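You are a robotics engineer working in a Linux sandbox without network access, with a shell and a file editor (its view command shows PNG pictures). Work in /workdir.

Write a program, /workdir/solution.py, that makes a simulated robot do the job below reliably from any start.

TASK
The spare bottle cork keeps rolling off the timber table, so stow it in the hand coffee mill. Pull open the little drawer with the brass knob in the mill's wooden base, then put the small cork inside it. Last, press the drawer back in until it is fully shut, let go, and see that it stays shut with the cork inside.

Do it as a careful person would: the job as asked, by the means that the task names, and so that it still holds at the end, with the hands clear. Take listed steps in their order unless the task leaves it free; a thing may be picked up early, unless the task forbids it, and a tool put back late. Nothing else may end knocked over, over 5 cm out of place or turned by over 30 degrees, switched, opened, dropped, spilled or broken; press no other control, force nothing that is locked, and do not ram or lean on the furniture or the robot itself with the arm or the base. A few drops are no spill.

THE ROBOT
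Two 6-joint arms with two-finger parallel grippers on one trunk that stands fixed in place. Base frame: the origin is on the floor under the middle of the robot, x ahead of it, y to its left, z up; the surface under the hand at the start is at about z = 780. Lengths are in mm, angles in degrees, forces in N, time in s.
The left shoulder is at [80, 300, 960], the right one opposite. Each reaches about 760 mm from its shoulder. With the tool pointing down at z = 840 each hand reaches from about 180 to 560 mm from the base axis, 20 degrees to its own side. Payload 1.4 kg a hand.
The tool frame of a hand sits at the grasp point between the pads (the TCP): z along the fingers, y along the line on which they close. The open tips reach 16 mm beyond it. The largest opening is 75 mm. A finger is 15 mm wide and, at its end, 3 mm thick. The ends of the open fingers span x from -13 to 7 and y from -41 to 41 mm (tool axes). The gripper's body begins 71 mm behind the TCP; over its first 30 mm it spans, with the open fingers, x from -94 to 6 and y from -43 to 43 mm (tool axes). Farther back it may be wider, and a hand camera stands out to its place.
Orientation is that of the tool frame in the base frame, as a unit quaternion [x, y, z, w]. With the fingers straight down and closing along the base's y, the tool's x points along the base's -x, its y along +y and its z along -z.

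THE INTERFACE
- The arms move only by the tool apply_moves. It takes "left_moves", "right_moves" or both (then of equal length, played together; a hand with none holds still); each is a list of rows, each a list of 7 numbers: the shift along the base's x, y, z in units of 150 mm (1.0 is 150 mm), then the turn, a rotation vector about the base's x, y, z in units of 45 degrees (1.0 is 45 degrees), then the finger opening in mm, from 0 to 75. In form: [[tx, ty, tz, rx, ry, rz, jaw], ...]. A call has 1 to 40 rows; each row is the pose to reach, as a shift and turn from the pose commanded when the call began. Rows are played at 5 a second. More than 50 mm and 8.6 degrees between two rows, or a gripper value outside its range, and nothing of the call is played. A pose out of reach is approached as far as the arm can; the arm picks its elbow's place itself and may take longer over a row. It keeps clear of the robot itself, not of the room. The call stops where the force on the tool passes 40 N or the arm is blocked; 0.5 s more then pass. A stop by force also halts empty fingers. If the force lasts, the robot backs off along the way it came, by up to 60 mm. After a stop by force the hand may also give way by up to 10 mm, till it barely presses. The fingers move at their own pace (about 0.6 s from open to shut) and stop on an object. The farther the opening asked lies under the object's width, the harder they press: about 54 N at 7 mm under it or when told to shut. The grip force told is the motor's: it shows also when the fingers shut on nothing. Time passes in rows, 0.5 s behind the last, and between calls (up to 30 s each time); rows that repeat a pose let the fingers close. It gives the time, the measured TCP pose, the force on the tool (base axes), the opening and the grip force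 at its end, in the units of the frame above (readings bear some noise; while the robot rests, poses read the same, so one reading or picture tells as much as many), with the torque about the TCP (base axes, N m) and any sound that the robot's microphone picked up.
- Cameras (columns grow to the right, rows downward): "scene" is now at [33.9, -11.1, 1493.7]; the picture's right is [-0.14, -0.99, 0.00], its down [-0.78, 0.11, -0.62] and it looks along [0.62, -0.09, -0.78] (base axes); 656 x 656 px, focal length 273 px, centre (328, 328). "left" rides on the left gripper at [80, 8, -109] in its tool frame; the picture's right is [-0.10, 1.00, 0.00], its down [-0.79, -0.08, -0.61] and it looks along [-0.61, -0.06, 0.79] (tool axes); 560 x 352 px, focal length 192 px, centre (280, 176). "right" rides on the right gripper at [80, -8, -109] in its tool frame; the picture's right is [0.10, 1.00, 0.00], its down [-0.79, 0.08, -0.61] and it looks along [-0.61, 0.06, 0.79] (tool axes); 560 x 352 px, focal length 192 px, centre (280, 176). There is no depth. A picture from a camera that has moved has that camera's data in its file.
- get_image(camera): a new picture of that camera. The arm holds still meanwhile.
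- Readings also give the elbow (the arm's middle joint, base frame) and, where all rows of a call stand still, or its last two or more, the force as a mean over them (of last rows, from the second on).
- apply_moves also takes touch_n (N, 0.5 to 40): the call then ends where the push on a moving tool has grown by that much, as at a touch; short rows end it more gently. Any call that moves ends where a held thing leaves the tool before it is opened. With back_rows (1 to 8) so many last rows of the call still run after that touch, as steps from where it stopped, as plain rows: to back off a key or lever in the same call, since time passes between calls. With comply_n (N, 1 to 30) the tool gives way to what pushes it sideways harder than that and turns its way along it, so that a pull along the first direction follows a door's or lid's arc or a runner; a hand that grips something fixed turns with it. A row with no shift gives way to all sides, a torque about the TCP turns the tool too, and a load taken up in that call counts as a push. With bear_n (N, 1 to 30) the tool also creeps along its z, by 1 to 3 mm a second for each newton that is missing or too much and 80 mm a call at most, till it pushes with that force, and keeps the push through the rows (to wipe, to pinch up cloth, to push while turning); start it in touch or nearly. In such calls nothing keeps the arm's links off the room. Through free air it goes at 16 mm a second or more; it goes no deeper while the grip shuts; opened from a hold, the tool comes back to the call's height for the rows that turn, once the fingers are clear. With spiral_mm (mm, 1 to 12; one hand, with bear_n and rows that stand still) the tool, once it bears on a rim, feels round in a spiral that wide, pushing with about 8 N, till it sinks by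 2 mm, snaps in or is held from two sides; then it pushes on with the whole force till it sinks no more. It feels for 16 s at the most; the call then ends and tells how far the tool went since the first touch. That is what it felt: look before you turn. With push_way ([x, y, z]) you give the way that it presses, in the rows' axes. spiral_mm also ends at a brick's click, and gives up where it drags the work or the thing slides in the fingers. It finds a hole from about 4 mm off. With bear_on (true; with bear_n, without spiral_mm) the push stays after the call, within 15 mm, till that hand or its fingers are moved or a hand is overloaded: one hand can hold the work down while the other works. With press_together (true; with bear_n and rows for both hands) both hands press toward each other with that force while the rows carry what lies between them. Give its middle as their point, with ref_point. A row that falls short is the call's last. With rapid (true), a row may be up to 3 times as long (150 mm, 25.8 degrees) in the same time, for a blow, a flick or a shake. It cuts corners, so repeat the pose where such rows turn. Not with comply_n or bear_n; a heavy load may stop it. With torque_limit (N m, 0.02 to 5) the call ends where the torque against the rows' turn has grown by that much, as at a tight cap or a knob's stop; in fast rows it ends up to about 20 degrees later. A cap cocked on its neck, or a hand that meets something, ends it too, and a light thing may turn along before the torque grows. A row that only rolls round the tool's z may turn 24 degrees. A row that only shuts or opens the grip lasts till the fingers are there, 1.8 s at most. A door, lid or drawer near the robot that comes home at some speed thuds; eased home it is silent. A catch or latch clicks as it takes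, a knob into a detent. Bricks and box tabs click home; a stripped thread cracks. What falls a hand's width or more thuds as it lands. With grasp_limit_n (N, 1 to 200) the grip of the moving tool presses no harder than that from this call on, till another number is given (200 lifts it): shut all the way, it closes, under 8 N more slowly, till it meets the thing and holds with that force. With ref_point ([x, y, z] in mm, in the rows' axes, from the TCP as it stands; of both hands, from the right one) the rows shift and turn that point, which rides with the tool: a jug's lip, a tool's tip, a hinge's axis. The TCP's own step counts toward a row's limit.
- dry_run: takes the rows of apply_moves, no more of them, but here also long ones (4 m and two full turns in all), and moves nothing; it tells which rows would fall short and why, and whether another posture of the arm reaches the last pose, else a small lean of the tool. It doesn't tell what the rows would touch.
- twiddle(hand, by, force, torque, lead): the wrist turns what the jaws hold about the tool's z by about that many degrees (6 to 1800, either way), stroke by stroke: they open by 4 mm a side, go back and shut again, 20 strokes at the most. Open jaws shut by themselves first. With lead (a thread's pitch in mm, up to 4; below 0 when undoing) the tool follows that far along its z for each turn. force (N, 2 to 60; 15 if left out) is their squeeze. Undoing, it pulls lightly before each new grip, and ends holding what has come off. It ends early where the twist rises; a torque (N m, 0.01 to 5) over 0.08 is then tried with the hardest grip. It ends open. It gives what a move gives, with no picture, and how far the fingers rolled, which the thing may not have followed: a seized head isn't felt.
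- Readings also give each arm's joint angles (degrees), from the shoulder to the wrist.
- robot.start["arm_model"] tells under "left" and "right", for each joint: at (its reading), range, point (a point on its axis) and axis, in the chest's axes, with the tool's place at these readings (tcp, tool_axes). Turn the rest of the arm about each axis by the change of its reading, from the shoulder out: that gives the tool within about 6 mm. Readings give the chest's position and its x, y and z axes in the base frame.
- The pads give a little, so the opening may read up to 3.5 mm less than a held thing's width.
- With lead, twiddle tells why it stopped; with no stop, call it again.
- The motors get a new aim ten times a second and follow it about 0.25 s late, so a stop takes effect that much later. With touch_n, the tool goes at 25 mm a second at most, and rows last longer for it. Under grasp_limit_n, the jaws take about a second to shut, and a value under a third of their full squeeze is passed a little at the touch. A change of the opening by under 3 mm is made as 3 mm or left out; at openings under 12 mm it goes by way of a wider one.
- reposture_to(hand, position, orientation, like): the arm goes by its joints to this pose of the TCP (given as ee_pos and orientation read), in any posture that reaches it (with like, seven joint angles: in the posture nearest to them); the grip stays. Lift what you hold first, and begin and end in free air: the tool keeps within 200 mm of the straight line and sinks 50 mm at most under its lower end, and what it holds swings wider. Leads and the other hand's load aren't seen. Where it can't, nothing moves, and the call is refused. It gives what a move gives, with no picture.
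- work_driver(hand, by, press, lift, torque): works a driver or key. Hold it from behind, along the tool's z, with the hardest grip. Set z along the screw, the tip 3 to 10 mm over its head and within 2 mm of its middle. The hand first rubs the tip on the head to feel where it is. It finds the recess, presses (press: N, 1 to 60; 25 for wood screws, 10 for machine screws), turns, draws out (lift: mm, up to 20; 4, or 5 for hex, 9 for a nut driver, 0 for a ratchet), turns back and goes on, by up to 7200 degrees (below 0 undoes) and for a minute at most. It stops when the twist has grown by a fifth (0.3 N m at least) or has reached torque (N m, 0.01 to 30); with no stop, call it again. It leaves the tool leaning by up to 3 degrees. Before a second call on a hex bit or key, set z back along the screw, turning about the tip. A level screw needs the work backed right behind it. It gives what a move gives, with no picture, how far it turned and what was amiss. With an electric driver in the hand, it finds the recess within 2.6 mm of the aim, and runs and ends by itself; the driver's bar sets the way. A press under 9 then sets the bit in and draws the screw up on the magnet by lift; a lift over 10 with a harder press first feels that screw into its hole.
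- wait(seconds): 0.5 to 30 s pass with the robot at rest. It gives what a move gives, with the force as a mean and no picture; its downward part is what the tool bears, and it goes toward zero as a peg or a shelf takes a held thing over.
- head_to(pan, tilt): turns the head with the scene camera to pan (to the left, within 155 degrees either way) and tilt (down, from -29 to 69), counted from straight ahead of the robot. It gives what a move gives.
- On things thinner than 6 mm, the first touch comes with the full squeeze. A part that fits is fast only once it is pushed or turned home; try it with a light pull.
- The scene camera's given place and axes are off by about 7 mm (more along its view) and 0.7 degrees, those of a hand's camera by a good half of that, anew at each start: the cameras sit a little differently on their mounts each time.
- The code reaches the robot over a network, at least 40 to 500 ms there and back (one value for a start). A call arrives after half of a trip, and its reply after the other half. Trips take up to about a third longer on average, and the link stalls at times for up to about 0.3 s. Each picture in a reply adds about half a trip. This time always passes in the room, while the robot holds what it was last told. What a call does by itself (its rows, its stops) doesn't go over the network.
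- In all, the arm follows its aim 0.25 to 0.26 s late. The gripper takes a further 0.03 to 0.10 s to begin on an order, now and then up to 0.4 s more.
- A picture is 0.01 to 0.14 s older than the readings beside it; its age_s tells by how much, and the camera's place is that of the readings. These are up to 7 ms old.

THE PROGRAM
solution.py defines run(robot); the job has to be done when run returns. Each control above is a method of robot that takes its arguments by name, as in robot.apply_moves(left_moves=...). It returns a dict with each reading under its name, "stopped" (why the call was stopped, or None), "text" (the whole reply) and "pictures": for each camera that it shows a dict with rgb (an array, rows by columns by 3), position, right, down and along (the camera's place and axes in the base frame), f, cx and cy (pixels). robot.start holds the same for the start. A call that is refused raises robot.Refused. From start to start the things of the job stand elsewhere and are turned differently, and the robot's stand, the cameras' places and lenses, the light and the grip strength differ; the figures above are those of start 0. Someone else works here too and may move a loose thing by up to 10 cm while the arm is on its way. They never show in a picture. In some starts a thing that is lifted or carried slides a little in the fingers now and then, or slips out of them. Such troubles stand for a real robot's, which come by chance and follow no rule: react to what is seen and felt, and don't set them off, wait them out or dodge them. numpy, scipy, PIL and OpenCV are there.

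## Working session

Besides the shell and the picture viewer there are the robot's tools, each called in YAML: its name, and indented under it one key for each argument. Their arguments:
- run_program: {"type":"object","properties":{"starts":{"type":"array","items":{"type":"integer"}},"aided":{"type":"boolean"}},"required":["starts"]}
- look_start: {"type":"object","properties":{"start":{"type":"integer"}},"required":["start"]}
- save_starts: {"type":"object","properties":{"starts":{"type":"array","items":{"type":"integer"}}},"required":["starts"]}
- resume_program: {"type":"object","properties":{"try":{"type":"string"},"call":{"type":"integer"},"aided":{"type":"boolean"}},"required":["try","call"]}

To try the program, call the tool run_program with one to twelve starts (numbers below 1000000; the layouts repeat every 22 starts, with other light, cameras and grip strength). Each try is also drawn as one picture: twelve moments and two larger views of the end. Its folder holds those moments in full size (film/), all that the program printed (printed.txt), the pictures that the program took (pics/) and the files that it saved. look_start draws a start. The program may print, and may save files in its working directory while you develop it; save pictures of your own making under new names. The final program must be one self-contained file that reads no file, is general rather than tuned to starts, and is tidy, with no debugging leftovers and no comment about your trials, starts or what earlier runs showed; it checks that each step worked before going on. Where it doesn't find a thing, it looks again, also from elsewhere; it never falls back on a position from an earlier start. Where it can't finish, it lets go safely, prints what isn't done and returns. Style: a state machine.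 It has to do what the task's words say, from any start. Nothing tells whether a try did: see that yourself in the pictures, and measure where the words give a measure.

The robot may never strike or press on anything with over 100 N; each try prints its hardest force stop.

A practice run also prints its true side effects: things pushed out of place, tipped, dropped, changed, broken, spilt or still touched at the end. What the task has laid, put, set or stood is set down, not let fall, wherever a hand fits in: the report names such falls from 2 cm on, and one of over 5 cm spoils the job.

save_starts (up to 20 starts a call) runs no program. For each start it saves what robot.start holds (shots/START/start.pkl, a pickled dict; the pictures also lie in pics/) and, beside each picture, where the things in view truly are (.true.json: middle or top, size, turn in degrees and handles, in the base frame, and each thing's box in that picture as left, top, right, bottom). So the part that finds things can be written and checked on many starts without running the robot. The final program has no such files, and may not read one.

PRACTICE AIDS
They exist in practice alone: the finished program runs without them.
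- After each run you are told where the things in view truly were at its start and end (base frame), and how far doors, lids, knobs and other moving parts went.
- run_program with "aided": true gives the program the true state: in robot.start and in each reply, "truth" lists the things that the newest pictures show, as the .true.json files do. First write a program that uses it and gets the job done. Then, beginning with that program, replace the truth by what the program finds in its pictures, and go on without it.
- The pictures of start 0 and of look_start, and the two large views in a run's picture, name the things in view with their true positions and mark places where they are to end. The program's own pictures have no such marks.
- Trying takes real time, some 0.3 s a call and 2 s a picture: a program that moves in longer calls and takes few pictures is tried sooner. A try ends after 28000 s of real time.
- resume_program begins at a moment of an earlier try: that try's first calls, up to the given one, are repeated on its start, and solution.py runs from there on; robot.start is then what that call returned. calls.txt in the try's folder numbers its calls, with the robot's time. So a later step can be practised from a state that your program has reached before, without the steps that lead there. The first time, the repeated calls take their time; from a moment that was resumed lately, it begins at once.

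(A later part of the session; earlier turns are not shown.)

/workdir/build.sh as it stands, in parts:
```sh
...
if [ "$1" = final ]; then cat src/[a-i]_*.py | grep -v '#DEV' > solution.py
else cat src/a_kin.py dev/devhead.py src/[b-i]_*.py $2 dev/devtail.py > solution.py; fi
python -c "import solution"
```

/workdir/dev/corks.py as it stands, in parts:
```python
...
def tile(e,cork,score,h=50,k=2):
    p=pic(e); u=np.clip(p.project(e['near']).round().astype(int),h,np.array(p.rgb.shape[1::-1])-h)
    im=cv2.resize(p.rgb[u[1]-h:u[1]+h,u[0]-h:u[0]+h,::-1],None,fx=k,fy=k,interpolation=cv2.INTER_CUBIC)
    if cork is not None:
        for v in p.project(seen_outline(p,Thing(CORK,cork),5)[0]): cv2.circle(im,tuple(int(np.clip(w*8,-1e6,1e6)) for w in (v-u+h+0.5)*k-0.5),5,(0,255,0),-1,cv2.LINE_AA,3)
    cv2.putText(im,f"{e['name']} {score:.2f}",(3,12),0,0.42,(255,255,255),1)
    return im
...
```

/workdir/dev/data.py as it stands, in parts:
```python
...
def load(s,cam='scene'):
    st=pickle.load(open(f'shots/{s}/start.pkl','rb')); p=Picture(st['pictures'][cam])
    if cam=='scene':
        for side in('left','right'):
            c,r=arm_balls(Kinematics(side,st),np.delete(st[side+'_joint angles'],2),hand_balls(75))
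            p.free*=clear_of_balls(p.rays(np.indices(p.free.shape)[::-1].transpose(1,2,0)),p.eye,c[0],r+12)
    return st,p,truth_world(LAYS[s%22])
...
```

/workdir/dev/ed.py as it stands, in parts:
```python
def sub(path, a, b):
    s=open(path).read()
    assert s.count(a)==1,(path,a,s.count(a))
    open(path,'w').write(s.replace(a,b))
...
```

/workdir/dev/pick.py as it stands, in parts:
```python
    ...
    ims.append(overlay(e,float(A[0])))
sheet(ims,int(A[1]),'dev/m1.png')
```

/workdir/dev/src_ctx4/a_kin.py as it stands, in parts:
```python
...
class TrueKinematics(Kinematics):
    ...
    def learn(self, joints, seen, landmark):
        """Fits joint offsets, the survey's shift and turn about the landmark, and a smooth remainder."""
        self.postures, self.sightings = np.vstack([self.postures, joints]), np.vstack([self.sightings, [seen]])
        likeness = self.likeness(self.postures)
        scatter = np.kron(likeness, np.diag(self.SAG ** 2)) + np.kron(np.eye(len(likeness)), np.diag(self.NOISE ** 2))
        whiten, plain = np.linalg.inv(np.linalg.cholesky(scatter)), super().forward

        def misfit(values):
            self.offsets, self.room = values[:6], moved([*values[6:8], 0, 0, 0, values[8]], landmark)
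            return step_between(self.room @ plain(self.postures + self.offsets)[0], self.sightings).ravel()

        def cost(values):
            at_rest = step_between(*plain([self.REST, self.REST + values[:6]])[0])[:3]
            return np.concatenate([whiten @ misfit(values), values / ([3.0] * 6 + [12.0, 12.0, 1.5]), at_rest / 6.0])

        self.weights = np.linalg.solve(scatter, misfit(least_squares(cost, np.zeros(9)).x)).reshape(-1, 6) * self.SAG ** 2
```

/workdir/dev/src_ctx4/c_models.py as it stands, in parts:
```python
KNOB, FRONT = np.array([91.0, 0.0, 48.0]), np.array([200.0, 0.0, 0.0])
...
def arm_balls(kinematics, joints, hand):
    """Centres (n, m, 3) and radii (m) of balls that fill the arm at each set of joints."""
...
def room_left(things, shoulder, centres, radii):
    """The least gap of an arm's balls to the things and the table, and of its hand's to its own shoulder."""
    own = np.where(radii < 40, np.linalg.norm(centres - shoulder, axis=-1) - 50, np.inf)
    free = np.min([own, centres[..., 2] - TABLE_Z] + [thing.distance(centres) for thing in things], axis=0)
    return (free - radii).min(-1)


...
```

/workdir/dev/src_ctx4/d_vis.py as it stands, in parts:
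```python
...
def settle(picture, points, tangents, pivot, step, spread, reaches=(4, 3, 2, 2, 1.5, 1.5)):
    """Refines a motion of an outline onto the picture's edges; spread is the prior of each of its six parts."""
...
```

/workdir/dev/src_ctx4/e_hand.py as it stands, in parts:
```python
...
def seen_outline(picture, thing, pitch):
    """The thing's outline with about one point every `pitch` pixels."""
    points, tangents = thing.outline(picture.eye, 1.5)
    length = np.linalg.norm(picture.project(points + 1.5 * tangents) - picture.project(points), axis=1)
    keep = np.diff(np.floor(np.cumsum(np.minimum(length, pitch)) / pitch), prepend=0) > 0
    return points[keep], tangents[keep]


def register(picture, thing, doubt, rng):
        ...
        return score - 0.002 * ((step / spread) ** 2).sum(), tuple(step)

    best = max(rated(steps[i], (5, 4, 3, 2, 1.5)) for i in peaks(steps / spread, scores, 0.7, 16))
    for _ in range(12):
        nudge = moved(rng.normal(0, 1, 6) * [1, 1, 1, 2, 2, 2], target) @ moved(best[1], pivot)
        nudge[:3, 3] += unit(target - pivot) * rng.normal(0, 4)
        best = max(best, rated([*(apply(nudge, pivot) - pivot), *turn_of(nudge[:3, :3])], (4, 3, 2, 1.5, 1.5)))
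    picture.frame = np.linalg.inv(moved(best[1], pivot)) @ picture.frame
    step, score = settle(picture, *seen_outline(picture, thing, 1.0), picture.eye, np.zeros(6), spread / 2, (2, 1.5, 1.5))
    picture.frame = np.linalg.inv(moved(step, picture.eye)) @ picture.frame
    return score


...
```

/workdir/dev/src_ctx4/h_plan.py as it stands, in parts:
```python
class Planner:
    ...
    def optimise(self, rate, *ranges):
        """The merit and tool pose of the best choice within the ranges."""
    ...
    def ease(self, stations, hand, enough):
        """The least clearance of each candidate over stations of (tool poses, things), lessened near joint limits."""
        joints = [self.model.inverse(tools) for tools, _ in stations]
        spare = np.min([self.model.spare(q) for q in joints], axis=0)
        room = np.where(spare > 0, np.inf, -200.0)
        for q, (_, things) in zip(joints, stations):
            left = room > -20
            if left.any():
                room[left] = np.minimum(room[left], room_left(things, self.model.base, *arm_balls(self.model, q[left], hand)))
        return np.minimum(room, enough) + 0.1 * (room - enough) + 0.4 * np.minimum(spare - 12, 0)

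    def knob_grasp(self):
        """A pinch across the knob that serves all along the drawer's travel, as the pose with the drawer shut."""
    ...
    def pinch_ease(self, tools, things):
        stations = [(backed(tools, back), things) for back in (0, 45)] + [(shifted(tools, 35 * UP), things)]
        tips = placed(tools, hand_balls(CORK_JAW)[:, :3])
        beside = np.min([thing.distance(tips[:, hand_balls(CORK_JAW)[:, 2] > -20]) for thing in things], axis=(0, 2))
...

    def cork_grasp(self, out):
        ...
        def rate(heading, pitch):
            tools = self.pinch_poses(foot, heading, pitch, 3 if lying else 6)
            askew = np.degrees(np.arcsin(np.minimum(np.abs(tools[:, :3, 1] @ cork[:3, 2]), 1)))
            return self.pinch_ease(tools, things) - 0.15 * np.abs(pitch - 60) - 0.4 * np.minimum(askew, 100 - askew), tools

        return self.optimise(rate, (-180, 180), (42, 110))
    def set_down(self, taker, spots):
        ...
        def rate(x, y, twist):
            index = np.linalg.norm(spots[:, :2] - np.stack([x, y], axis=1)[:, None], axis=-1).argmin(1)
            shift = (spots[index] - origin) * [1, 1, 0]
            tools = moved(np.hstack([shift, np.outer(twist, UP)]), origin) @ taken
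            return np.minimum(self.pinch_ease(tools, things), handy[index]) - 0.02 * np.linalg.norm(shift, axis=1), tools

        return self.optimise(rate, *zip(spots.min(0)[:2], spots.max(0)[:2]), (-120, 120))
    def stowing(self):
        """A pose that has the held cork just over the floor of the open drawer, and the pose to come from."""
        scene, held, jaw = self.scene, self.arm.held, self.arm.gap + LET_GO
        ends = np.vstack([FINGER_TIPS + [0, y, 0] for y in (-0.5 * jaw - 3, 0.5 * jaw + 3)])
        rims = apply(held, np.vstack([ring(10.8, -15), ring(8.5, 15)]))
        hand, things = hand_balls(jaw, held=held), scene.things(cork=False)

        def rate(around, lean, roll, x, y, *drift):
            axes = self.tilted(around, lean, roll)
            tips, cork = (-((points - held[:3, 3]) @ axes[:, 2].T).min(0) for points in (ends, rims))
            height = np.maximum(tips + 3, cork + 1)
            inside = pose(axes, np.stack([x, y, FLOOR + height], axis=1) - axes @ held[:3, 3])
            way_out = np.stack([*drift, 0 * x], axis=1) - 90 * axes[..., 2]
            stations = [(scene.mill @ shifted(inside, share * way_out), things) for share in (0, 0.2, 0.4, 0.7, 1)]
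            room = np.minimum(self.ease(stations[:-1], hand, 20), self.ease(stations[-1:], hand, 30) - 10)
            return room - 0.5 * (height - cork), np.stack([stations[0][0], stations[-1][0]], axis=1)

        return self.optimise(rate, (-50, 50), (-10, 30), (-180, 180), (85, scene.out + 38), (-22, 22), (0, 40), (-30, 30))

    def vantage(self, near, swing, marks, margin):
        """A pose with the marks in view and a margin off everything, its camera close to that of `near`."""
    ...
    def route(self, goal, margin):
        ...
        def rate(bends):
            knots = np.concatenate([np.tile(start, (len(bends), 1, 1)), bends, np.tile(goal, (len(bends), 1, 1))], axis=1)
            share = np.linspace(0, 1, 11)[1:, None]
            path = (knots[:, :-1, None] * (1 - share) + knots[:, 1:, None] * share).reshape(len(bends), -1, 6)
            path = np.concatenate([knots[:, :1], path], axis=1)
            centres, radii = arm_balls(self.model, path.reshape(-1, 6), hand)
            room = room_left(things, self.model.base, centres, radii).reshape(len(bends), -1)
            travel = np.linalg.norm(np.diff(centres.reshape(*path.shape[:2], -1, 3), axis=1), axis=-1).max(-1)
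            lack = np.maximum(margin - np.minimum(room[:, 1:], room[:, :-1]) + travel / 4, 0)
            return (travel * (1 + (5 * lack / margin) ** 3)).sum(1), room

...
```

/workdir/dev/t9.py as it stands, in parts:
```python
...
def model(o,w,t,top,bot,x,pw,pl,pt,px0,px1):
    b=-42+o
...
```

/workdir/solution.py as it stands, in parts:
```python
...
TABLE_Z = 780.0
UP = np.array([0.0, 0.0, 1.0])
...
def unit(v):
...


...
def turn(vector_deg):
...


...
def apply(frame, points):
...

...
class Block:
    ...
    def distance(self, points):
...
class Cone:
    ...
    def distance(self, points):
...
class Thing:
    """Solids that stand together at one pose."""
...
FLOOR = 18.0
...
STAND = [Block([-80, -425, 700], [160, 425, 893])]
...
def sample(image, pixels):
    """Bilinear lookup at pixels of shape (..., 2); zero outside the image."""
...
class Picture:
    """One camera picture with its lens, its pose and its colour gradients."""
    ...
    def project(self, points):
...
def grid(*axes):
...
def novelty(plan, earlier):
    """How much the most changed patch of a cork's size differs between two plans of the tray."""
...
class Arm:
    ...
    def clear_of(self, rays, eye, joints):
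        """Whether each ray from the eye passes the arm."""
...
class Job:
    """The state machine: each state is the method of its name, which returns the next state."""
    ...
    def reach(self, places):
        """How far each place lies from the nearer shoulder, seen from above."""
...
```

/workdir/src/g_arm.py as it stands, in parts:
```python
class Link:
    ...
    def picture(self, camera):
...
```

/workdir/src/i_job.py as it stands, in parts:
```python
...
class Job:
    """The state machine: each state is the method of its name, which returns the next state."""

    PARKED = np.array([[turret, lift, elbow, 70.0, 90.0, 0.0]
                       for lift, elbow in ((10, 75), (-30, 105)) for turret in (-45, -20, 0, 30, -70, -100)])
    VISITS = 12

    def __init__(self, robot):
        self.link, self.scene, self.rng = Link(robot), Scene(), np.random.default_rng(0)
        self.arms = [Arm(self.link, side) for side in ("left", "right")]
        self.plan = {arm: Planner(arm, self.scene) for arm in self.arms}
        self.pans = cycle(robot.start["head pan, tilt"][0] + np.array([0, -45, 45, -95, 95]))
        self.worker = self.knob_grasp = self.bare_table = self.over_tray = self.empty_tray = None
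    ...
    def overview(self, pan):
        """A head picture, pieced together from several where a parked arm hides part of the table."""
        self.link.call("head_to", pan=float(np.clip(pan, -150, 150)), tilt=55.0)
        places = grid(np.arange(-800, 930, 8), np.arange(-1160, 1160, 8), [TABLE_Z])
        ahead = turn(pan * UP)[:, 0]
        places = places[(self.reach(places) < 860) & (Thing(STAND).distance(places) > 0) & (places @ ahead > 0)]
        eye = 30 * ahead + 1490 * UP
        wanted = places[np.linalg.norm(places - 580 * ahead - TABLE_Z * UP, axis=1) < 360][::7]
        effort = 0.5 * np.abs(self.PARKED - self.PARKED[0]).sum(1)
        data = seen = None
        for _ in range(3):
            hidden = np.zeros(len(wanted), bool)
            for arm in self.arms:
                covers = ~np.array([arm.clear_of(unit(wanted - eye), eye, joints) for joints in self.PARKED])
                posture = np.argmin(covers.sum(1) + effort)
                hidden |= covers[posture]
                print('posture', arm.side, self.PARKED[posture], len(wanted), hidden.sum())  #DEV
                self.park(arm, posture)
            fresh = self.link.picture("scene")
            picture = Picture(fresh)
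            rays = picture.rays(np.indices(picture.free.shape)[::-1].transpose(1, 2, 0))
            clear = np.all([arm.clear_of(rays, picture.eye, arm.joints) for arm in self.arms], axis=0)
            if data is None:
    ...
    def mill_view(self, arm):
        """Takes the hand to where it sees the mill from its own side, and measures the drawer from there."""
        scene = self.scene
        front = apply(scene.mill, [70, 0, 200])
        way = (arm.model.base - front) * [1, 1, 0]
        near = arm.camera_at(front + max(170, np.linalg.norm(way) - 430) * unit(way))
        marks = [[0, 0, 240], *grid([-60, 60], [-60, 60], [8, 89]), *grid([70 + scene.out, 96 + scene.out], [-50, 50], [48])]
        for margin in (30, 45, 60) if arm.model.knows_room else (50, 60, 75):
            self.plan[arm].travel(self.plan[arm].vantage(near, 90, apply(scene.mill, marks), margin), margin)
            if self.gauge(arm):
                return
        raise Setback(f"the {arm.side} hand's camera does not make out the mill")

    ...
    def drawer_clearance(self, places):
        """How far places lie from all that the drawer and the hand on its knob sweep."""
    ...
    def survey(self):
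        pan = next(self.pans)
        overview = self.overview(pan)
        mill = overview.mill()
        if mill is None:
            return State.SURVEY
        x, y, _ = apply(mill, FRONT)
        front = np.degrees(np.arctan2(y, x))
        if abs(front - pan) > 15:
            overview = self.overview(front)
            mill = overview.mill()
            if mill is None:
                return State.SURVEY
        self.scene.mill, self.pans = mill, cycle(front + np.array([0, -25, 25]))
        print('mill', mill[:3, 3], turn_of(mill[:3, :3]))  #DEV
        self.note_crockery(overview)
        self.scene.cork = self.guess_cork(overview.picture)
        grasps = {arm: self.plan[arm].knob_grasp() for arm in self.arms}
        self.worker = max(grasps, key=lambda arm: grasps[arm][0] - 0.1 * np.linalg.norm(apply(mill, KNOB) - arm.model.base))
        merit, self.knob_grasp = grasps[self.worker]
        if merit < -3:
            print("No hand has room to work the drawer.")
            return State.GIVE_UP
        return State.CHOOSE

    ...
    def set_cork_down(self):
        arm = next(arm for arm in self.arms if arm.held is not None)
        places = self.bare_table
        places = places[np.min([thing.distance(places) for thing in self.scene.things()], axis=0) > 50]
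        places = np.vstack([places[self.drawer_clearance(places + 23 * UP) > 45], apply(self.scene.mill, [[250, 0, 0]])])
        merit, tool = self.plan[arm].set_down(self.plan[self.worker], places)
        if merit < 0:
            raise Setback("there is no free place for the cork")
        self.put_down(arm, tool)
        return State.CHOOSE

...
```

```bash
cd /workdir && cat > dev/trays.py <<'E'
# python dev/trays.py 017 [cols]: the picture of the open tray after stowing in each run (fourth-last hand picture)
import sys,glob,cv2,numpy as np
ims=[]
for d in sorted(sum((glob.glob(f'runs/{a}*') for a in sys.argv[1].split(',')),[]),key=lambda d:(d[:8],int(d.split('start')[1]))):
    ps=sorted(p for p in glob.glob(d+'/pics/*.png') if 'scene' not in p)
    im=cv2.imread(ps[-4]); im=cv2.resize(im,(420,264),interpolation=cv2.INTER_AREA)
    im=(255*(im/255.)**0.7).astype(np.uint8)
    cv2.putText(im,d.split('/')[1],(4,16),0,0.55,(0,255,255),2); ims.append(im)
c=int(sys.argv[2]) if len(sys.argv)>2 else 4
while len(ims)%c: ims.append(0*ims[0])
cv2.imwrite('dev/m1.png',np.vstack([np.hstack(ims[i:i+c]) for i in range(0,len(ims),c)]))
E
python dev/trays.py 017
```

```text
(no output)
```

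View /workdir/dev/m1.png

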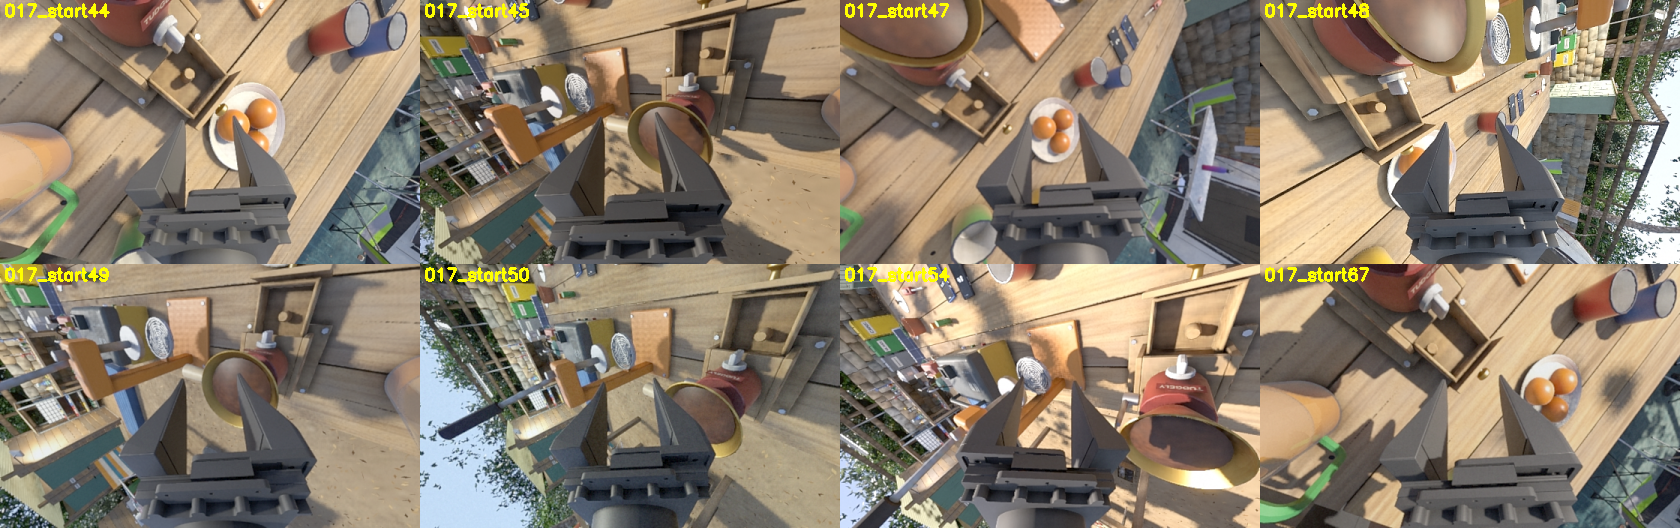

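```bash
cd /workdir && cat > dev/traytest.py <<'E'
import sys,glob,pickle; sys.path.insert(0,'.')
from solution import *
import builtins; P=builtins.print
for d in sorted(glob.glob('runs/01[4-9]*')):
    try: L=[e for e in pickle.load(open(d+'/log.pkl','rb')) if 'rgb' in e]
    except: continue
    E=[b for a,b in zip(L,L[1:]) if a['kind']=='mill' and b['kind']=='fix' and b['out']>70]
    def plan(e,w,x0):
        F=e['frame']; h,wd=e['rgb'].shape[:2]
        p=Picture(dict(rgb=e['rgb'],f=e['f'],cx=wd/2,cy=h/2,right=F[:3,0],down=F[:3,1],along=F[:3,2],position=F[:3,3]))
        T=np.dstack(np.meshgrid(np.arange(*x0, 1.5), np.arange(-w, w+1, 1.5), FLOOR + 15))
        return sample(p.tones,p.project(apply(e['mill'],T)))
    out=[]
    for e in E[1:]:
        if np.linalg.norm(e['frame'][:3,3]-E[0]['frame'][:3,3])<30:
            out.append('/'.join('%.2f'%novelty(plan(e,w,x),plan(E[0],w,x)) for w,x in ((40,(62,132)),(45,(62,138)),(48,(58,142)))))
    P(d[5:],*out,end=' | ')
E
python dev/traytest.py
```

```text
014_start11 0.93/0.94/0.94 | 014_start15 0.85/0.86/0.86 | 014_start16 0.79/0.80/0.80 | 014_start18 0.92/0.93/0.93 | 014_start19 1.02/1.02/1.03 | 014_start21 1.03/1.03/1.03 | 014_start22 0.84/0.84/0.84 | 014_start32 0.67/0.69/0.68 | 014_start45 | 014_start7 0.85/0.86/0.86 | 014_start8 1.06/1.07/1.08 | 015_start10 0.01/0.02/0.03 | 015_start14 0.01/0.01/0.01 | 015_start18 0.01/0.02/0.02 0.01/0.02/0.02 0.91/0.92/0.94 | 015_start21 0.01/0.01/0.01 1.09/1.10/1.11 | 015_start5 0.01/0.01/0.01 | 015_start9 0.01/0.01/0.02 0.01/0.01/0.02 0.73/0.74/0.72 | 016_start10 0.01/0.04/0.04 | 016_start14 0.03/0.04/0.04 0.02/0.02/0.03 0.39/0.40/0.40 | 016_start20 0.01/0.02/0.02 0.01/0.02/0.02 | 016_start5 0.01/0.01/0.01 0.02/0.09/0.12 0.02/0.07/0.08 0.64/0.64/0.65 | 017_start44 0.82/0.82/0.82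 | 017_start45 0.98/0.97/0.97 | 017_start47 0.75/0.76/0.76 | 017_start48 0.91/0.92/0.93 | 017_start49 0.77/0.77/0.77 | 017_start50 0.76/0.77/0.78 | 017_start54 0.92/0.92/0.93 | 017_start67 0.21/0.21/0.21 | 
```

```bash
cd /workdir && cat > dev/t.py <<'E'
import sys,pickle; sys.path.insert(0,'.')
from solution import *
import builtins; P=builtins.print
class R: start=pickle.load(open('shots/10/start.pkl','rb'))
j=Job(R)
for lifts in (((10,75),),((10,75),(-30,105)),((10,75),(-45,110)),((10,75),(-45,75))):
  PK=np.array([[t,l,e,70,90,0] for l,e in lifts for t in (-45,-20,0,30,-70,-100)],float)
  for pan in (-82,-60,-45):
    places = grid(np.arange(-800, 930, 8), np.arange(-1160, 1160, 8), [TABLE_Z])
    ahead = turn(pan * UP)[:, 0]
    places = places[(j.reach(places) < 860) & (Thing(STAND).distance(places) > 0) & (places @ ahead > 0)]
    eye = 30 * ahead + 1490 * UP
    wanted = places[np.linalg.norm(places - 580 * ahead - TABLE_Z * UP, axis=1) < 360][::7]
    arm=j.arms[1]; o=[]
    for _ in range(3):
        covers = ~np.array([arm.clear_of(unit(wanted - eye), eye, joints) for joints in PK])
        k=np.argmin(covers.mean(1)+np.abs(PK-PK[0]).sum(1)/1800)
        wanted=wanted[covers[k]]; o.append((PK[k,:3].tolist(),len(wanted)))
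        if len(wanted)<30: break
    P(pan,o)
  P()
E
python dev/t.py | grep -v mount
```

```text
-82 [([-45.0, 10.0, 75.0], 265), ([-100.0, 10.0, 75.0], 172), ([30.0, 10.0, 75.0], 95)]
-60 [([-100.0, 10.0, 75.0], 187), ([30.0, 10.0, 75.0], 101), ([-45.0, 10.0, 75.0], 101)]
-45 [([-100.0, 10.0, 75.0], 54), ([-45.0, 10.0, 75.0], 54), ([-45.0, 10.0, 75.0], 54)]

-82 [([-45.0, 10.0, 75.0], 265), ([-100.0, 10.0, 75.0], 172), ([30.0, 10.0, 75.0], 95)]
-60 [([-100.0, 10.0, 75.0], 187), ([30.0, 10.0, 75.0], 101), ([-20.0, -30.0, 105.0], 90)]
-45 [([-100.0, 10.0, 75.0], 54), ([0.0, -30.0, 105.0], 43), ([-45.0, -30.0, 105.0], 41)]

-82 [([-45.0, 10.0, 75.0], 265), ([-100.0, 10.0, 75.0], 172), ([30.0, 10.0, 75.0], 95)]
-60 [([-100.0, 10.0, 75.0], 187), ([30.0, 10.0, 75.0], 101), ([-45.0, 10.0, 75.0], 101)]
-45 [([-100.0, 10.0, 75.0], 54), ([-45.0, -45.0, 110.0], 49), ([-45.0, 10.0, 75.0], 49)]

-82 [([-45.0, 10.0, 75.0], 265), ([-20.0, -45.0, 75.0], 135), ([30.0, 10.0, 75.0], 71)]
-60 [([-20.0, -45.0, 75.0], 138), ([0.0, 10.0, 75.0], 77), ([-100.0, 10.0, 75.0], 63)]
-45 [([-45.0, -45.0, 75.0], 19)]
```

```bash
cd /workdir && sed -i 's/range(3)/range(4)/; s/(-45,110)/(-40,90)/' dev/t.py && python dev/t.py | grep -v mount
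```

```text
-82 [([-45.0, 10.0, 75.0], 265), ([-100.0, 10.0, 75.0], 172), ([30.0, 10.0, 75.0], 95), ([-45.0, 10.0, 75.0], 95)]
-60 [([-100.0, 10.0, 75.0], 187), ([30.0, 10.0, 75.0], 101), ([-45.0, 10.0, 75.0], 101), ([-45.0, 10.0, 75.0], 101)]
-45 [([-100.0, 10.0, 75.0], 54), ([-45.0, 10.0, 75.0], 54), ([-45.0, 10.0, 75.0], 54), ([-45.0, 10.0, 75.0], 54)]

-82 [([-45.0, 10.0, 75.0], 265), ([-100.0, 10.0, 75.0], 172), ([30.0, 10.0, 75.0], 95), ([-20.0, -30.0, 105.0], 87)]
-60 [([-100.0, 10.0, 75.0], 187), ([30.0, 10.0, 75.0], 101), ([-20.0, -30.0, 105.0], 90), ([-45.0, 10.0, 75.0], 90)]
-45 [([-100.0, 10.0, 75.0], 54), ([0.0, -30.0, 105.0], 43), ([-45.0, -30.0, 105.0], 41), ([-45.0, 10.0, 75.0], 41)]

-82 [([-45.0, 10.0, 75.0], 265), ([-100.0, 10.0, 75.0], 172), ([30.0, 10.0, 75.0], 95), ([-20.0, -40.0, 90.0], 69)]
-60 [([-100.0, 10.0, 75.0], 187), ([30.0, 10.0, 75.0], 101), ([-20.0, -40.0, 90.0], 75), ([30.0, -40.0, 90.0], 64)]
-45 [([-45.0, -40.0, 90.0], 46), ([-100.0, 10.0, 75.0], 35), ([-20.0, -40.0, 90.0], 28)]

-82 [([-45.0, 10.0, 75.0], 265), ([-20.0, -45.0, 75.0], 135), ([30.0, 10.0, 75.0], 71), ([-100.0, 10.0, 75.0], 55)]
-60 [([-20.0, -45.0, 75.0], 138), ([0.0, 10.0, 75.0], 77), ([-100.0, 10.0, 75.0], 63), ([-45.0, 10.0, 75.0], 63)]
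-45 [([-45.0, -45.0, 75.0], 19)]
```

```bash
cd /workdir && python - <<'E'
import sys; sys.path.insert(0,'dev')
from ed import *
J='src/i_job.py'
sub(J,'(-30, 105)','(-45, 75)')
sub(J,'effort = 0.5 * np.abs(self.PARKED - self.PARKED[0]).sum(1)','effort = np.abs(self.PARKED - self.PARKED[0]).sum(1) / 1800')
sub(J,'covers.sum(1) + effort','covers.mean(1) + effort')
# long lines
sub(J,'''        marks = [[0, 0, 240], *grid([-60, 60], [-60, 60], [8, 89]), *grid([70 + scene.out, 96 + scene.out], [-50, 50], [48])]
''','''        marks = [[0, 0, 240], *grid([-60, 60], [-60, 60], [8, 89]),
                 *grid([70 + scene.out, 96 + scene.out], [-50, 50], [48])]
''')
sub(J,'''        grasps = {arm: self.plan[arm].knob_grasp() for arm in self.arms}
        self.worker = max(grasps, key=lambda arm: grasps[arm][0] - 0.1 * np.linalg.norm(apply(mill, KNOB) - arm.model.base))
''','''        knob, grasps = apply(mill, KNOB), {arm: self.plan[arm].knob_grasp() for arm in self.arms}
        self.worker = max(grasps, key=lambda arm: grasps[arm][0] - 0.1 * np.linalg.norm(knob - arm.model.base))
''')
sub(J,'''        places = np.vstack([places[self.drawer_clearance(places + 23 * UP) > 45], apply(self.scene.mill, [[250, 0, 0]])])
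''','''        places = places[self.drawer_clearance(places + 23 * UP) > 45]
        places = np.vstack([places, apply(self.scene.mill, [250, 0, 0])])
''')
sub('src/a_kin.py','''        self.weights = np.linalg.solve(scatter, misfit(least_squares(cost, np.zeros(9)).x)).reshape(-1, 6) * self.SAG ** 2
''','''        remainder = misfit(least_squares(cost, np.zeros(9)).x)
        self.weights = np.linalg.solve(scatter, remainder).reshape(-1, 6) * self.SAG ** 2
''')
sub('src/e_hand.py','''    step, score = settle(picture, *seen_outline(picture, thing, 1.0), picture.eye, np.zeros(6), spread / 2, (2, 1.5, 1.5))
''','''    outline = seen_outline(picture, thing, 1.0)
    step, score = settle(picture, *outline, picture.eye, np.zeros(6), spread / 2, (2, 1.5, 1.5))
''')
H='src/h_plan.py'
sub(H,'''                room[left] = np.minimum(room[left], room_left(things, self.model.base, *arm_balls(self.model, q[left], hand)))
''','''                centres, radii = arm_balls(self.model, q[left], hand)
                room[left] = np.minimum(room[left], room_left(things, self.model.base, centres, radii))
''')
sub(H,'''            return self.pinch_ease(tools, things) - 0.15 * np.abs(pitch - 60) - 0.4 * np.minimum(askew, 100 - askew), tools
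''','''            awkward = 0.15 * np.abs(pitch - 60) + 0.4 * np.minimum(askew, 100 - askew)
            return self.pinch_ease(tools, things) - awkward, tools
''')
sub(H,'''            return np.minimum(self.pinch_ease(tools, things), handy[index]) - 0.02 * np.linalg.norm(shift, axis=1), tools
''','''            ease = np.minimum(self.pinch_ease(tools, things), handy[index])
            return ease - 0.02 * np.linalg.norm(shift, axis=1), tools
''')
sub(H,'''        return self.optimise(rate, (-50, 50), (-10, 30), (-180, 180), (85, scene.out + 38), (-22, 22), (0, 40), (-30, 30))
''','''        return self.optimise(rate, (-50, 50), (-10, 30), (-180, 180), (85, scene.out + 38), (-22, 22),
                             (0, 40), (-30, 30))
''')
sub(H,'''            knots = np.concatenate([np.tile(start, (len(bends), 1, 1)), bends, np.tile(goal, (len(bends), 1, 1))], axis=1)
''','''            knots = np.array([[start, *pair, goal] for pair in bends])
''')
E
awk 'length>120 && !/#DEV/ {print FILENAME": "FNR": "length}' src/*.py; ./build.sh dev
```

```text
src/h_plan.py: 127: 121
src/i_job.py: 180: 121
```

run_program:
  starts: [76,51,52,53,55,56,57,58,59,60,61,62]

```text
start 76: the program ran to its end; ended at 52 s after 34 calls; force stops 0; side effects: none; picture: runs/018_start76/film.png
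truly, at the start (base frame, mm): coffee mill drawer middle [270.0, -680.0, 818.0], slid to 0.0 (shut 0.0, open 85.0); juice jug middle [278.0, -440.0, 865.0], turned 0.0 degrees; coffee mill grind screw middle [247.0, -680.0, 896.0], turned to -0.0 degrees (shut 0.0, open 120.0)
truly, at the end (base frame, mm): coffee mill drawer middle [270.0, -680.0, 818.0], slid to 0.0 (shut 0.0, open 85.0); cork middle [72.0, -578.0, 795.0], turned -125.0 degrees
truly, parts that move: coffee mill drawer slides from 0 (shut) to 85 (open) mm: 0 at the start, 0 to 0 on the way, 0 at the end; coffee mill grind screw turns from 0 (shut) to 120 (open) degrees: -0 at the start, -0 to -0 on the way, -0 at the end
survey: the right arm was stopped: out of reach
raise_arms: the right arm was stopped: out of reach
raise_arms: the right arm was stopped: out of reach
raise_arms: the right arm was stopped: out of reach
raise_arms: the right arm was stopped: out of reach
raise_arms: the right arm was stopped: out of reach
raise_arms: the right arm was stopped: out of reach
raise_arms: the right arm was stopped: out of reach
raise_arms: the right arm was stopped: out of reach
raise_arms: the right arm was stopped: out of reach
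raise_arms: the right arm was stopped: out of reach
raise_arms: the right arm was stopped: out of reach
retire: the right arm was stopped: out of reach
Not done: the coffee mill was not found.
Not done: the cork is not seen to be in the drawer.

start 51: the program ran to its end; ended at 204 s after 83 calls; force stops 0; side effects: none; picture: runs/018_start51/film.png
truly, at the start (base frame, mm): coffee mill drawer middle [630.0, 220.0, 818.0], slid to 0.0 (shut 0.0, open 85.0); cork middle [516.0, 137.0, 795.0], turned 3.0 degrees; coffee mill drawer top [630.0, 242.0, 798.0], turned 0.0 degrees; juice jug middle [390.0, 228.0, 865.0], turned 90.0 degrees; enamel mug middle [526.0, -191.0, 820.0], turned -104.0 degrees; enamel mug middle [411.0, -48.0, 820.0], turned -126.0 degrees; coffee mill grind screw middle [630.0, 197.0, 896.0], turned to -0.0 degrees (shut 0.0, open 120.0); orange half middle [708.0, -123.0, 804.0], turned 0.0 degrees; coffee mill crank middle [709.0, 250.0, 957.0], turned to -0.0 degrees (shut 0.0, open 360.0); enamel plate middle [730.0, -85.0, 789.0], turned 0.0 degrees; orange half middle [708.0, -47.0, 804.0], turned 0.0 degrees; orange half middle [774.0, -85.0, 804.0], turned 0.0 degrees
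truly, at the end (base frame, mm): coffee mill drawer middle [630.0, 220.0, 818.0], slid to 0.0 (shut 0.0, open 85.0); juice jug middle [390.0, 228.0, 865.0], turned 90.0 degrees
truly, parts that move: coffee mill drawer slides from 0 (shut) to 85 (open) mm: 0 at the start, 0 to 85 on the way, 0 at the end; coffee mill grind screw turns from 0 (shut) to 120 (open) degrees: -0 at the start, -0 to -0 on the way, -0 at the end; coffee mill crank turns from 0 (shut) to 360 (open) degrees: -0 at the start, -0 to -0 on the way, -0 at the end; citrus press ram slides from 0 (shut) to 60 (open) mm: -0 at the start, -0 to -0 on the way, -0 at the end; citrus press lever turns from 0 (shut) to 100 (open) degrees: -0 at the start, -0 to -0 on the way, -0 at the end

start 52: the program ran to its end; ended at 180 s after 89 calls; force stops 0; side effects: none; picture: runs/018_start52/film.png
truly, at the start (base frame, mm): coffee mill drawer middle [630.0, 220.0, 818.0], slid to 0.0 (shut 0.0, open 85.0); cork middle [587.0, -70.0, 795.0], turned -152.0 degrees; coffee mill drawer top [630.0, 242.0, 798.0], turned 0.0 degrees; enamel mug middle [526.0, -252.0, 820.0], turned -104.0 degrees; juice jug middle [390.0, 228.0, 865.0], turned 90.0 degrees; enamel mug middle [411.0, -109.0, 820.0], turned -126.0 degrees; coffee mill grind screw middle [630.0, 197.0, 896.0], turned to -0.0 degrees (shut 0.0, open 120.0); orange half middle [708.0, -184.0, 804.0], turned 0.0 degrees; coffee mill crank middle [709.0, 250.0, 957.0], turned to -0.0 degrees (shut 0.0, open 360.0); orange half middle [708.0, -108.0, 804.0], turned 0.0 degrees; enamel plate middle [730.0, -146.0, 789.0], turned 0.0 degrees; orange half middle [774.0, -146.0, 804.0], turned 0.0 degrees
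truly, at the end (base frame, mm): coffee mill drawer middle [630.0, 220.0, 818.0], slid to 0.0 (shut 0.0, open 85.0); juice jug middle [390.0, 228.0, 865.0], turned 90.0 degrees
truly, parts that move: coffee mill drawer slides from 0 (shut) to 85 (open) mm: 0 at the start, 0 to 82 on the way, 0 at the end; coffee mill grind screw turns from 0 (shut) to 120 (open) degrees: -0 at the start, -0 to -0 on the way, -0 at the end; coffee mill crank turns from 0 (shut) to 360 (open) degrees: -0 at the start, -0 to -0 on the way, -0 at the end; citrus press ram slides from 0 (shut) to 60 (open) mm: -0 at the start, -0 to -0 on the way, -0 at the end; citrus press lever turns from 0 (shut) to 100 (open) degrees: -0 at the start, -0 to -0 on the way, -0 at the end

start 53: the program ran to its end; ended at 207 s after 97 calls; force stops 0; side effects: none; picture: runs/018_start53/film.png
truly, at the start (base frame, mm): coffee mill drawer middle [630.0, 120.0, 818.0], slid to 0.0 (shut 0.0, open 85.0); cork middle [510.0, -73.0, 795.0], turned 131.0 degrees; enamel mug middle [411.0, -252.0, 820.0], turned -126.0 degrees; juice jug middle [390.0, 128.0, 865.0], turned 90.0 degrees; enamel mug middle [526.0, -395.0, 820.0], turned -104.0 degrees; coffee mill grind screw middle [630.0, 97.0, 896.0], turned to -0.0 degrees (shut 0.0, open 120.0); orange half middle [708.0, -327.0, 804.0], turned 0.0 degrees; orange half middle [708.0, -251.0, 804.0], turned 0.0 degrees; enamel plate middle [730.0, -289.0, 789.0], turned 0.0 degrees; coffee mill crank middle [709.0, 150.0, 957.0], turned to -0.0 degrees (shut 0.0, open 360.0); orange half middle [774.0, -289.0, 804.0], turned 0.0 degrees
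truly, at the end (base frame, mm): coffee mill drawer middle [630.0, 120.0, 818.0], slid to 0.0 (shut 0.0, open 85.0); cork middle [632.0, 140.0, 813.0], turned 125.0 degrees; enamel mug middle [526.0, -395.0, 820.0], turned -104.0 degrees; enamel mug middle [411.0, -252.0, 820.0], turned -126.0 degrees
truly, parts that move: coffee mill drawer slides from 0 (shut) to 85 (open) mm: 0 at the start, 0 to 85 on the way, 0 at the end; coffee mill grind screw turns from 0 (shut) to 120 (open) degrees: -0 at the start, -0 to -0 on the way, -0 at the end; coffee mill crank turns from 0 (shut) to 360 (open) degrees: -0 at the start, -0 to -0 on the way, -0 at the end; citrus press ram slides from 0 (shut) to 60 (open) mm: -0 at the start, -0 to -0 on the way, -0 at the end; citrus press lever turns from 0 (shut) to 100 (open) degrees: -0 at the start, -0 to -0 on the way, -0 at the end

start 55: the program ran to its end; ended at 181 s after 90 calls; force stops 0; side effects: none; picture: runs/018_start55/film.png
truly, at the start (base frame, mm): coffee mill drawer middle [630.0, 220.0, 818.0], slid to 0.0 (shut 0.0, open 85.0); cork middle [515.0, -74.0, 795.0], turned 163.0 degrees; coffee mill drawer top [630.0, 242.0, 798.0], turned 0.0 degrees; enamel mug middle [526.0, -261.0, 820.0], turned -104.0 degrees; juice jug middle [390.0, 228.0, 865.0], turned 90.0 degrees; enamel mug middle [411.0, -118.0, 820.0], turned -126.0 degrees; coffee mill grind screw middle [630.0, 197.0, 896.0], turned to -0.0 degrees (shut 0.0, open 120.0); orange half middle [708.0, -193.0, 804.0], turned 0.0 degrees; orange half middle [708.0, -117.0, 804.0], turned 0.0 degrees; coffee mill crank middle [709.0, 250.0, 957.0], turned to -0.0 degrees (shut 0.0, open 360.0); enamel plate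 middle [730.0, -155.0, 789.0], turned 0.0 degrees; orange half middle [774.0, -155.0, 804.0], turned 0.0 degrees
truly, at the end (base frame, mm): coffee mill drawer middle [630.0, 220.0, 818.0], slid to 0.0 (shut 0.0, open 85.0); juice jug middle [390.0, 228.0, 865.0], turned 90.0 degrees
truly, parts that move: coffee mill drawer slides from 0 (shut) to 85 (open) mm: 0 at the start, 0 to 83.9 on the way, 0 at the end; coffee mill grind screw turns from 0 (shut) to 120 (open) degrees: -0 at the start, -0 to -0 on the way, -0 at the end; coffee mill crank turns from 0 (shut) to 360 (open) degrees: -0 at the start, -0 to -0 on the way, -0 at the end; citrus press ram slides from 0 (shut) to 60 (open) mm: -0 at the start, -0 to -0 on the way, -0 at the end; citrus press lever turns from 0 (shut) to 100 (open) degrees: -0 at the start, -0 to -0 on the way, -0 at the end

start 56: the program ran to its end; ended at 306 s after 131 calls; force stops 0; side effects: none; picture: runs/018_start56/film.png
truly, at the start (base frame, mm): coffee mill drawer middle [580.0, 170.0, 818.0], slid to 0.0 (shut 0.0, open 85.0); cork middle [549.0, -57.0, 795.0], turned -56.0 degrees; coffee mill drawer top [580.0, 192.0, 798.0], turned 0.0 degrees; juice jug middle [340.0, 178.0, 865.0], turned 90.0 degrees; enamel mug middle [476.0, -243.0, 820.0], turned -104.0 degrees; enamel mug middle [361.0, -100.0, 820.0], turned -126.0 degrees; coffee mill grind screw middle [580.0, 147.0, 896.0], turned to -0.0 degrees (shut 0.0, open 120.0); coffee mill crank middle [659.0, 200.0, 957.0], turned to -0.0 degrees (shut 0.0, open 360.0); orange half middle [658.0, -175.0, 804.0], turned 0.0 degrees; orange half middle [658.0, -99.0, 804.0], turned 0.0 degrees; enamel plate middle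 [680.0, -137.0, 789.0], turned 0.0 degrees; orange half middle [724.0, -137.0, 804.0], turned 0.0 degrees
truly, at the end (base frame, mm): coffee mill drawer middle [580.0, 170.0, 818.0], slid to 0.0 (shut 0.0, open 85.0); juice jug middle [340.0, 178.0, 865.0], turned 90.0 degrees; enamel mug middle [476.0, -243.0, 820.0], turned -104.0 degrees
truly, parts that move: coffee mill drawer slides from 0 (shut) to 85 (open) mm: 0 at the start, 0 to 85 on the way, 0 at the end; coffee mill grind screw turns from 0 (shut) to 120 (open) degrees: -0 at the start, -0 to -0 on the way, -0 at the end; coffee mill crank turns from 0 (shut) to 360 (open) degrees: -0 at the start, -0 to -0 on the way, -0 at the end; citrus press ram slides from 0 (shut) to 60 (open) mm: -0 at the start, -0 to -0 on the way, -0 at the end; citrus press lever turns from 0 (shut) to 100 (open) degrees: -0 at the start, -0 to -0 on the way, -0 at the end

start 57: the program ran to its end; ended at 223 s after 97 calls; force stops 0; side effects: none; picture: runs/018_start57/film.png
truly, at the start (base frame, mm): coffee mill drawer middle [630.0, 220.0, 818.0], slid to 0.0 (shut 0.0, open 85.0); cork middle [418.0, -53.0, 795.0], turned 108.0 degrees; coffee mill drawer top [630.0, 242.0, 798.0], turned 0.0 degrees; enamel mug middle [526.0, -295.0, 820.0], turned -104.0 degrees; juice jug middle [390.0, 228.0, 865.0], turned 90.0 degrees; enamel mug middle [411.0, -152.0, 820.0], turned -126.0 degrees; coffee mill grind screw middle [630.0, 197.0, 896.0], turned to -0.0 degrees (shut 0.0, open 120.0); orange half middle [708.0, -227.0, 804.0], turned 0.0 degrees; orange half middle [708.0, -151.0, 804.0], turned 0.0 degrees; enamel plate middle [730.0, -189.0, 789.0], turned 0.0 degrees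; coffee mill crank middle [709.0, 250.0, 957.0], turned to -0.0 degrees (shut 0.0, open 360.0); orange half middle [774.0, -189.0, 804.0], turned 0.0 degrees
truly, at the end (base frame, mm): coffee mill drawer middle [630.0, 220.0, 818.0], slid to 0.0 (shut 0.0, open 85.0); juice jug middle [390.0, 228.0, 865.0], turned 90.0 degrees; enamel mug middle [526.0, -295.0, 820.0], turned -104.0 degrees
truly, parts that move: coffee mill drawer slides from 0 (shut) to 85 (open) mm: 0 at the start, 0 to 85 on the way, 0 at the end; coffee mill grind screw turns from 0 (shut) to 120 (open) degrees: -0 at the start, -0 to -0 on the way, -0 at the end; coffee mill crank turns from 0 (shut) to 360 (open) degrees: -0 at the start, -0 to -0 on the way, -0 at the end; citrus press ram slides from 0 (shut) to 60 (open) mm: -0 at the start, -0 to -0 on the way, -0 at the end; citrus press lever turns from 0 (shut) to 100 (open) degrees: -0 at the start, -0 to -0 on the way, -0 at the end

start 58: the program ran to its end; ended at 269 s after 110 calls; force stops 0; side effects: none; picture: runs/018_start58/film.png
truly, at the start (base frame, mm): coffee mill drawer middle [630.0, 220.0, 818.0], slid to 0.0 (shut 0.0, open 85.0); cork middle [569.0, 127.0, 795.0], turned -50.0 degrees; coffee mill drawer top [630.0, 242.0, 798.0], turned 0.0 degrees; juice jug middle [390.0, 228.0, 865.0], turned 90.0 degrees; enamel mug middle [526.0, -169.0, 820.0], turned -104.0 degrees; enamel mug middle [411.0, -26.0, 820.0], turned -126.0 degrees; coffee mill grind screw middle [630.0, 197.0, 896.0], turned to -0.0 degrees (shut 0.0, open 120.0); coffee mill crank middle [709.0, 250.0, 957.0], turned to -0.0 degrees (shut 0.0, open 360.0); orange half middle [708.0, -101.0, 804.0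], turned 0.0 degrees; enamel plate middle [730.0, -63.0, 789.0], turned 0.0 degrees; orange half middle [708.0, -25.0, 804.0], turned 0.0 degrees
truly, at the end (base frame, mm): coffee mill drawer middle [630.0, 220.0, 818.0], slid to -0.0 (shut 0.0, open 85.0); juice jug middle [390.0, 228.0, 865.0], turned 90.0 degrees
truly, parts that move: coffee mill drawer slides from 0 (shut) to 85 (open) mm: 0 at the start, 0 to 85 on the way, -0 at the end; coffee mill grind screw turns from 0 (shut) to 120 (open) degrees: -0 at the start, -0 to -0 on the way, -0 at the end; coffee mill crank turns from 0 (shut) to 360 (open) degrees: -0 at the start, -0 to -0 on the way, -0 at the end; citrus press ram slides from 0 (shut) to 60 (open) mm: -0 at the start, -0 to -0 on the way, -0 at the end; citrus press lever turns from 0 (shut) to 100 (open) degrees: -0 at the start, -0 to -0 on the way, -0 at the end
set_cork_down: the left arm was held back
sight_cork: the left arm was stopped: stopped in row 2 (left hand): the arm was blocked; the commanded pose is now the measured one

start 59: the program ran to its end; ended at 245 s after 105 calls; force stops 0; side effects: none; picture: runs/018_start59/film.png
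truly, at the start (base frame, mm): coffee mill drawer middle [630.0, 220.0, 818.0], slid to 0.0 (shut 0.0, open 85.0); cork middle [588.0, -137.0, 795.0], turned 2.0 degrees; enamel mug middle [526.0, -239.0, 820.0], turned -104.0 degrees; juice jug middle [390.0, 228.0, 865.0], turned 90.0 degrees; enamel mug middle [411.0, -96.0, 820.0], turned -126.0 degrees; coffee mill grind screw middle [630.0, 197.0, 896.0], turned to -0.0 degrees (shut 0.0, open 120.0); orange half middle [708.0, -171.0, 804.0], turned 0.0 degrees; coffee mill crank middle [709.0, 250.0, 957.0], turned to -0.0 degrees (shut 0.0, open 360.0); orange half middle [708.0, -95.0, 804.0], turned 0.0 degrees; enamel plate middle [730.0, -133.0, 789.0], turned 0.0 degrees; orange half middle [774.0, -133.0, 804.0], turned 0.0 degrees
truly, at the end (base frame, mm): coffee mill drawer middle [630.0, 220.0, 818.0], slid to 0.0 (shut 0.0, open 85.0); juice jug middle [390.0, 228.0, 865.0], turned 90.0 degrees; enamel mug middle [526.0, -239.0, 820.0], turned -104.0 degrees
truly, parts that move: coffee mill drawer slides from 0 (shut) to 85 (open) mm: 0 at the start, 0 to 85 on the way, 0 at the end; coffee mill grind screw turns from 0 (shut) to 120 (open) degrees: -0 at the start, -0 to -0 on the way, -0 at the end; coffee mill crank turns from 0 (shut) to 360 (open) degrees: -0 at the start, -0 to -0 on the way, -0 at the end; citrus press ram slides from 0 (shut) to 60 (open) mm: -0 at the start, -0 to -0 on the way, -0 at the end; citrus press lever turns from 0 (shut) to 100 (open) degrees: -0 at the start, -0 to -0 on the way, -0 at the end

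start 60: the program ran to its end; ended at 213 s after 96 calls; force stops 0; side effects: none; picture: runs/018_start60/film.png
truly, at the start (base frame, mm): coffee mill drawer middle [580.0, 270.0, 818.0], slid to 0.0 (shut 0.0, open 85.0); cork middle [587.0, 109.0, 795.0], turned -128.0 degrees; juice jug middle [340.0, 278.0, 865.0], turned 90.0 degrees; coffee mill grind screw middle [580.0, 247.0, 896.0], turned to -0.0 degrees (shut 0.0, open 120.0); enamel mug middle [476.0, -146.0, 820.0], turned -104.0 degrees; coffee mill crank middle [659.0, 300.0, 957.0], turned to -0.0 degrees (shut 0.0, open 360.0); enamel mug middle [361.0, -3.0, 820.0], turned -126.0 degrees; orange half middle [658.0, -78.0, 804.0], turned 0.0 degrees; enamel plate middle [680.0, -40.0, 789.0], turned 0.0 degrees; orange half middle [658.0, -2.0, 804.0], turned 0.0 degrees; orange half middle [724.0, -40.0, 804.0], turned 0.0 degrees
truly, at the end (base frame, mm): coffee mill drawer middle [580.0, 270.0, 818.0], slid to 0.0 (shut 0.0, open 85.0); juice jug middle [340.0, 278.0, 865.0], turned 90.0 degrees; coffee mill crank middle [659.0, 300.0, 957.0], turned to -0.0 degrees (shut 0.0, open 360.0); coffee mill grind screw middle [580.0, 247.0, 896.0], turned to -0.0 degrees (shut 0.0, open 120.0)
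truly, parts that move: coffee mill drawer slides from 0 (shut) to 85 (open) mm: 0 at the start, 0 to 85 on the way, 0 at the end; coffee mill grind screw turns from 0 (shut) to 120 (open) degrees: -0 at the start, -0 to -0 on the way, -0 at the end; coffee mill crank turns from 0 (shut) to 360 (open) degrees: -0 at the start, -0 to -0 on the way, -0 at the end; citrus press ram slides from 0 (shut) to 60 (open) mm: -0 at the start, -0 to -0 on the way, -0 at the end; citrus press lever turns from 0 (shut) to 100 (open) degrees: -0 at the start, -0 to -0 on the way, -0 at the end

start 61: the program ran to its end; ended at 193 s after 96 calls; force stops 0; side effects: none; picture: runs/018_start61/film.png
truly, at the start (base frame, mm): coffee mill drawer middle [630.0, 220.0, 818.0], slid to 0.0 (shut 0.0, open 85.0); cork middle [531.0, 62.0, 795.0], turned -16.0 degrees; coffee mill drawer top [630.0, 242.0, 798.0], turned 0.0 degrees; enamel mug middle [526.0, -297.0, 820.0], turned -104.0 degrees; enamel mug middle [411.0, -154.0, 820.0], turned -126.0 degrees; juice jug middle [390.0, 228.0, 865.0], turned 90.0 degrees; orange half middle [708.0, -229.0, 804.0], turned 0.0 degrees; coffee mill grind screw middle [630.0, 197.0, 896.0], turned to -0.0 degrees (shut 0.0, open 120.0); orange half middle [708.0, -153.0, 804.0], turned 0.0 degrees; enamel plate middle [730.0, -191.0, 789.0], turned 0.0 degrees; coffee mill crank middle [709.0, 250.0, 957.0], turned to -0.0 degrees (shut 0.0, open 360.0); orange half middle [774.0, -191.0, 804.0], turned 0.0 degrees
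truly, at the end (base frame, mm): coffee mill drawer middle [630.0, 220.0, 818.0], slid to 0.0 (shut 0.0, open 85.0); juice jug middle [390.0, 228.0, 865.0], turned 90.0 degrees; enamel mug middle [526.0, -297.0, 820.0], turned -104.0 degrees
truly, parts that move: coffee mill drawer slides from 0 (shut) to 85 (open) mm: 0 at the start, 0 to 85 on the way, 0 at the end; coffee mill grind screw turns from 0 (shut) to 120 (open) degrees: -0 at the start, -0 to -0 on the way, -0 at the end; coffee mill crank turns from 0 (shut) to 360 (open) degrees: -0 at the start, -0 to -0 on the way, -0 at the end; citrus press ram slides from 0 (shut) to 60 (open) mm: -0 at the start, -0 to -0 on the way, -0 at the end; citrus press lever turns from 0 (shut) to 100 (open) degrees: -0 at the start, -0 to -0 on the way, -0 at the end

start 62: the program ran to its end; ended at 220 s after 93 calls; force stops 0; side effects: none; picture: runs/018_start62/film.png
truly, at the start (base frame, mm): coffee mill drawer middle [630.0, 170.0, 818.0], slid to 0.0 (shut 0.0, open 85.0); cork middle [528.0, -20.0, 795.0], turned -83.0 degrees; coffee mill drawer top [630.0, 192.0, 798.0], turned 0.0 degrees; enamel mug middle [526.0, -265.0, 820.0], turned -104.0 degrees; juice jug middle [390.0, 178.0, 865.0], turned 90.0 degrees; enamel mug middle [411.0, -122.0, 820.0], turned -126.0 degrees; coffee mill grind screw middle [630.0, 147.0, 896.0], turned to -0.0 degrees (shut 0.0, open 120.0); coffee mill crank middle [709.0, 200.0, 957.0], turned to -0.0 degrees (shut 0.0, open 360.0); orange half middle [708.0, -197.0, 804.0], turned 0.0 degrees; orange half middle [708.0, -121.0, 804.0], turned 0.0 degrees; enamel plate middle [730.0, -159.0, 789.0], turned 0.0 degrees; orange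 half middle [774.0, -159.0, 804.0], turned 0.0 degrees
truly, at the end (base frame, mm): coffee mill drawer middle [630.0, 170.0, 818.0], slid to 0.0 (shut 0.0, open 85.0); juice jug middle [390.0, 178.0, 865.0], turned 90.0 degrees; enamel mug middle [526.0, -265.0, 820.0], turned -104.0 degrees
truly, parts that move: coffee mill drawer slides from 0 (shut) to 85 (open) mm: 0 at the start, 0 to 85 on the way, 0 at the end; coffee mill grind screw turns from 0 (shut) to 120 (open) degrees: -0 at the start, -0 to -0 on the way, -0 at the end; coffee mill crank turns from 0 (shut) to 360 (open) degrees: -0 at the start, -0 to -0 on the way, -0 at the end; citrus press ram slides from 0 (shut) to 60 (open) mm: -0 at the start, -0 to -0 on the way, -0 at the end
```

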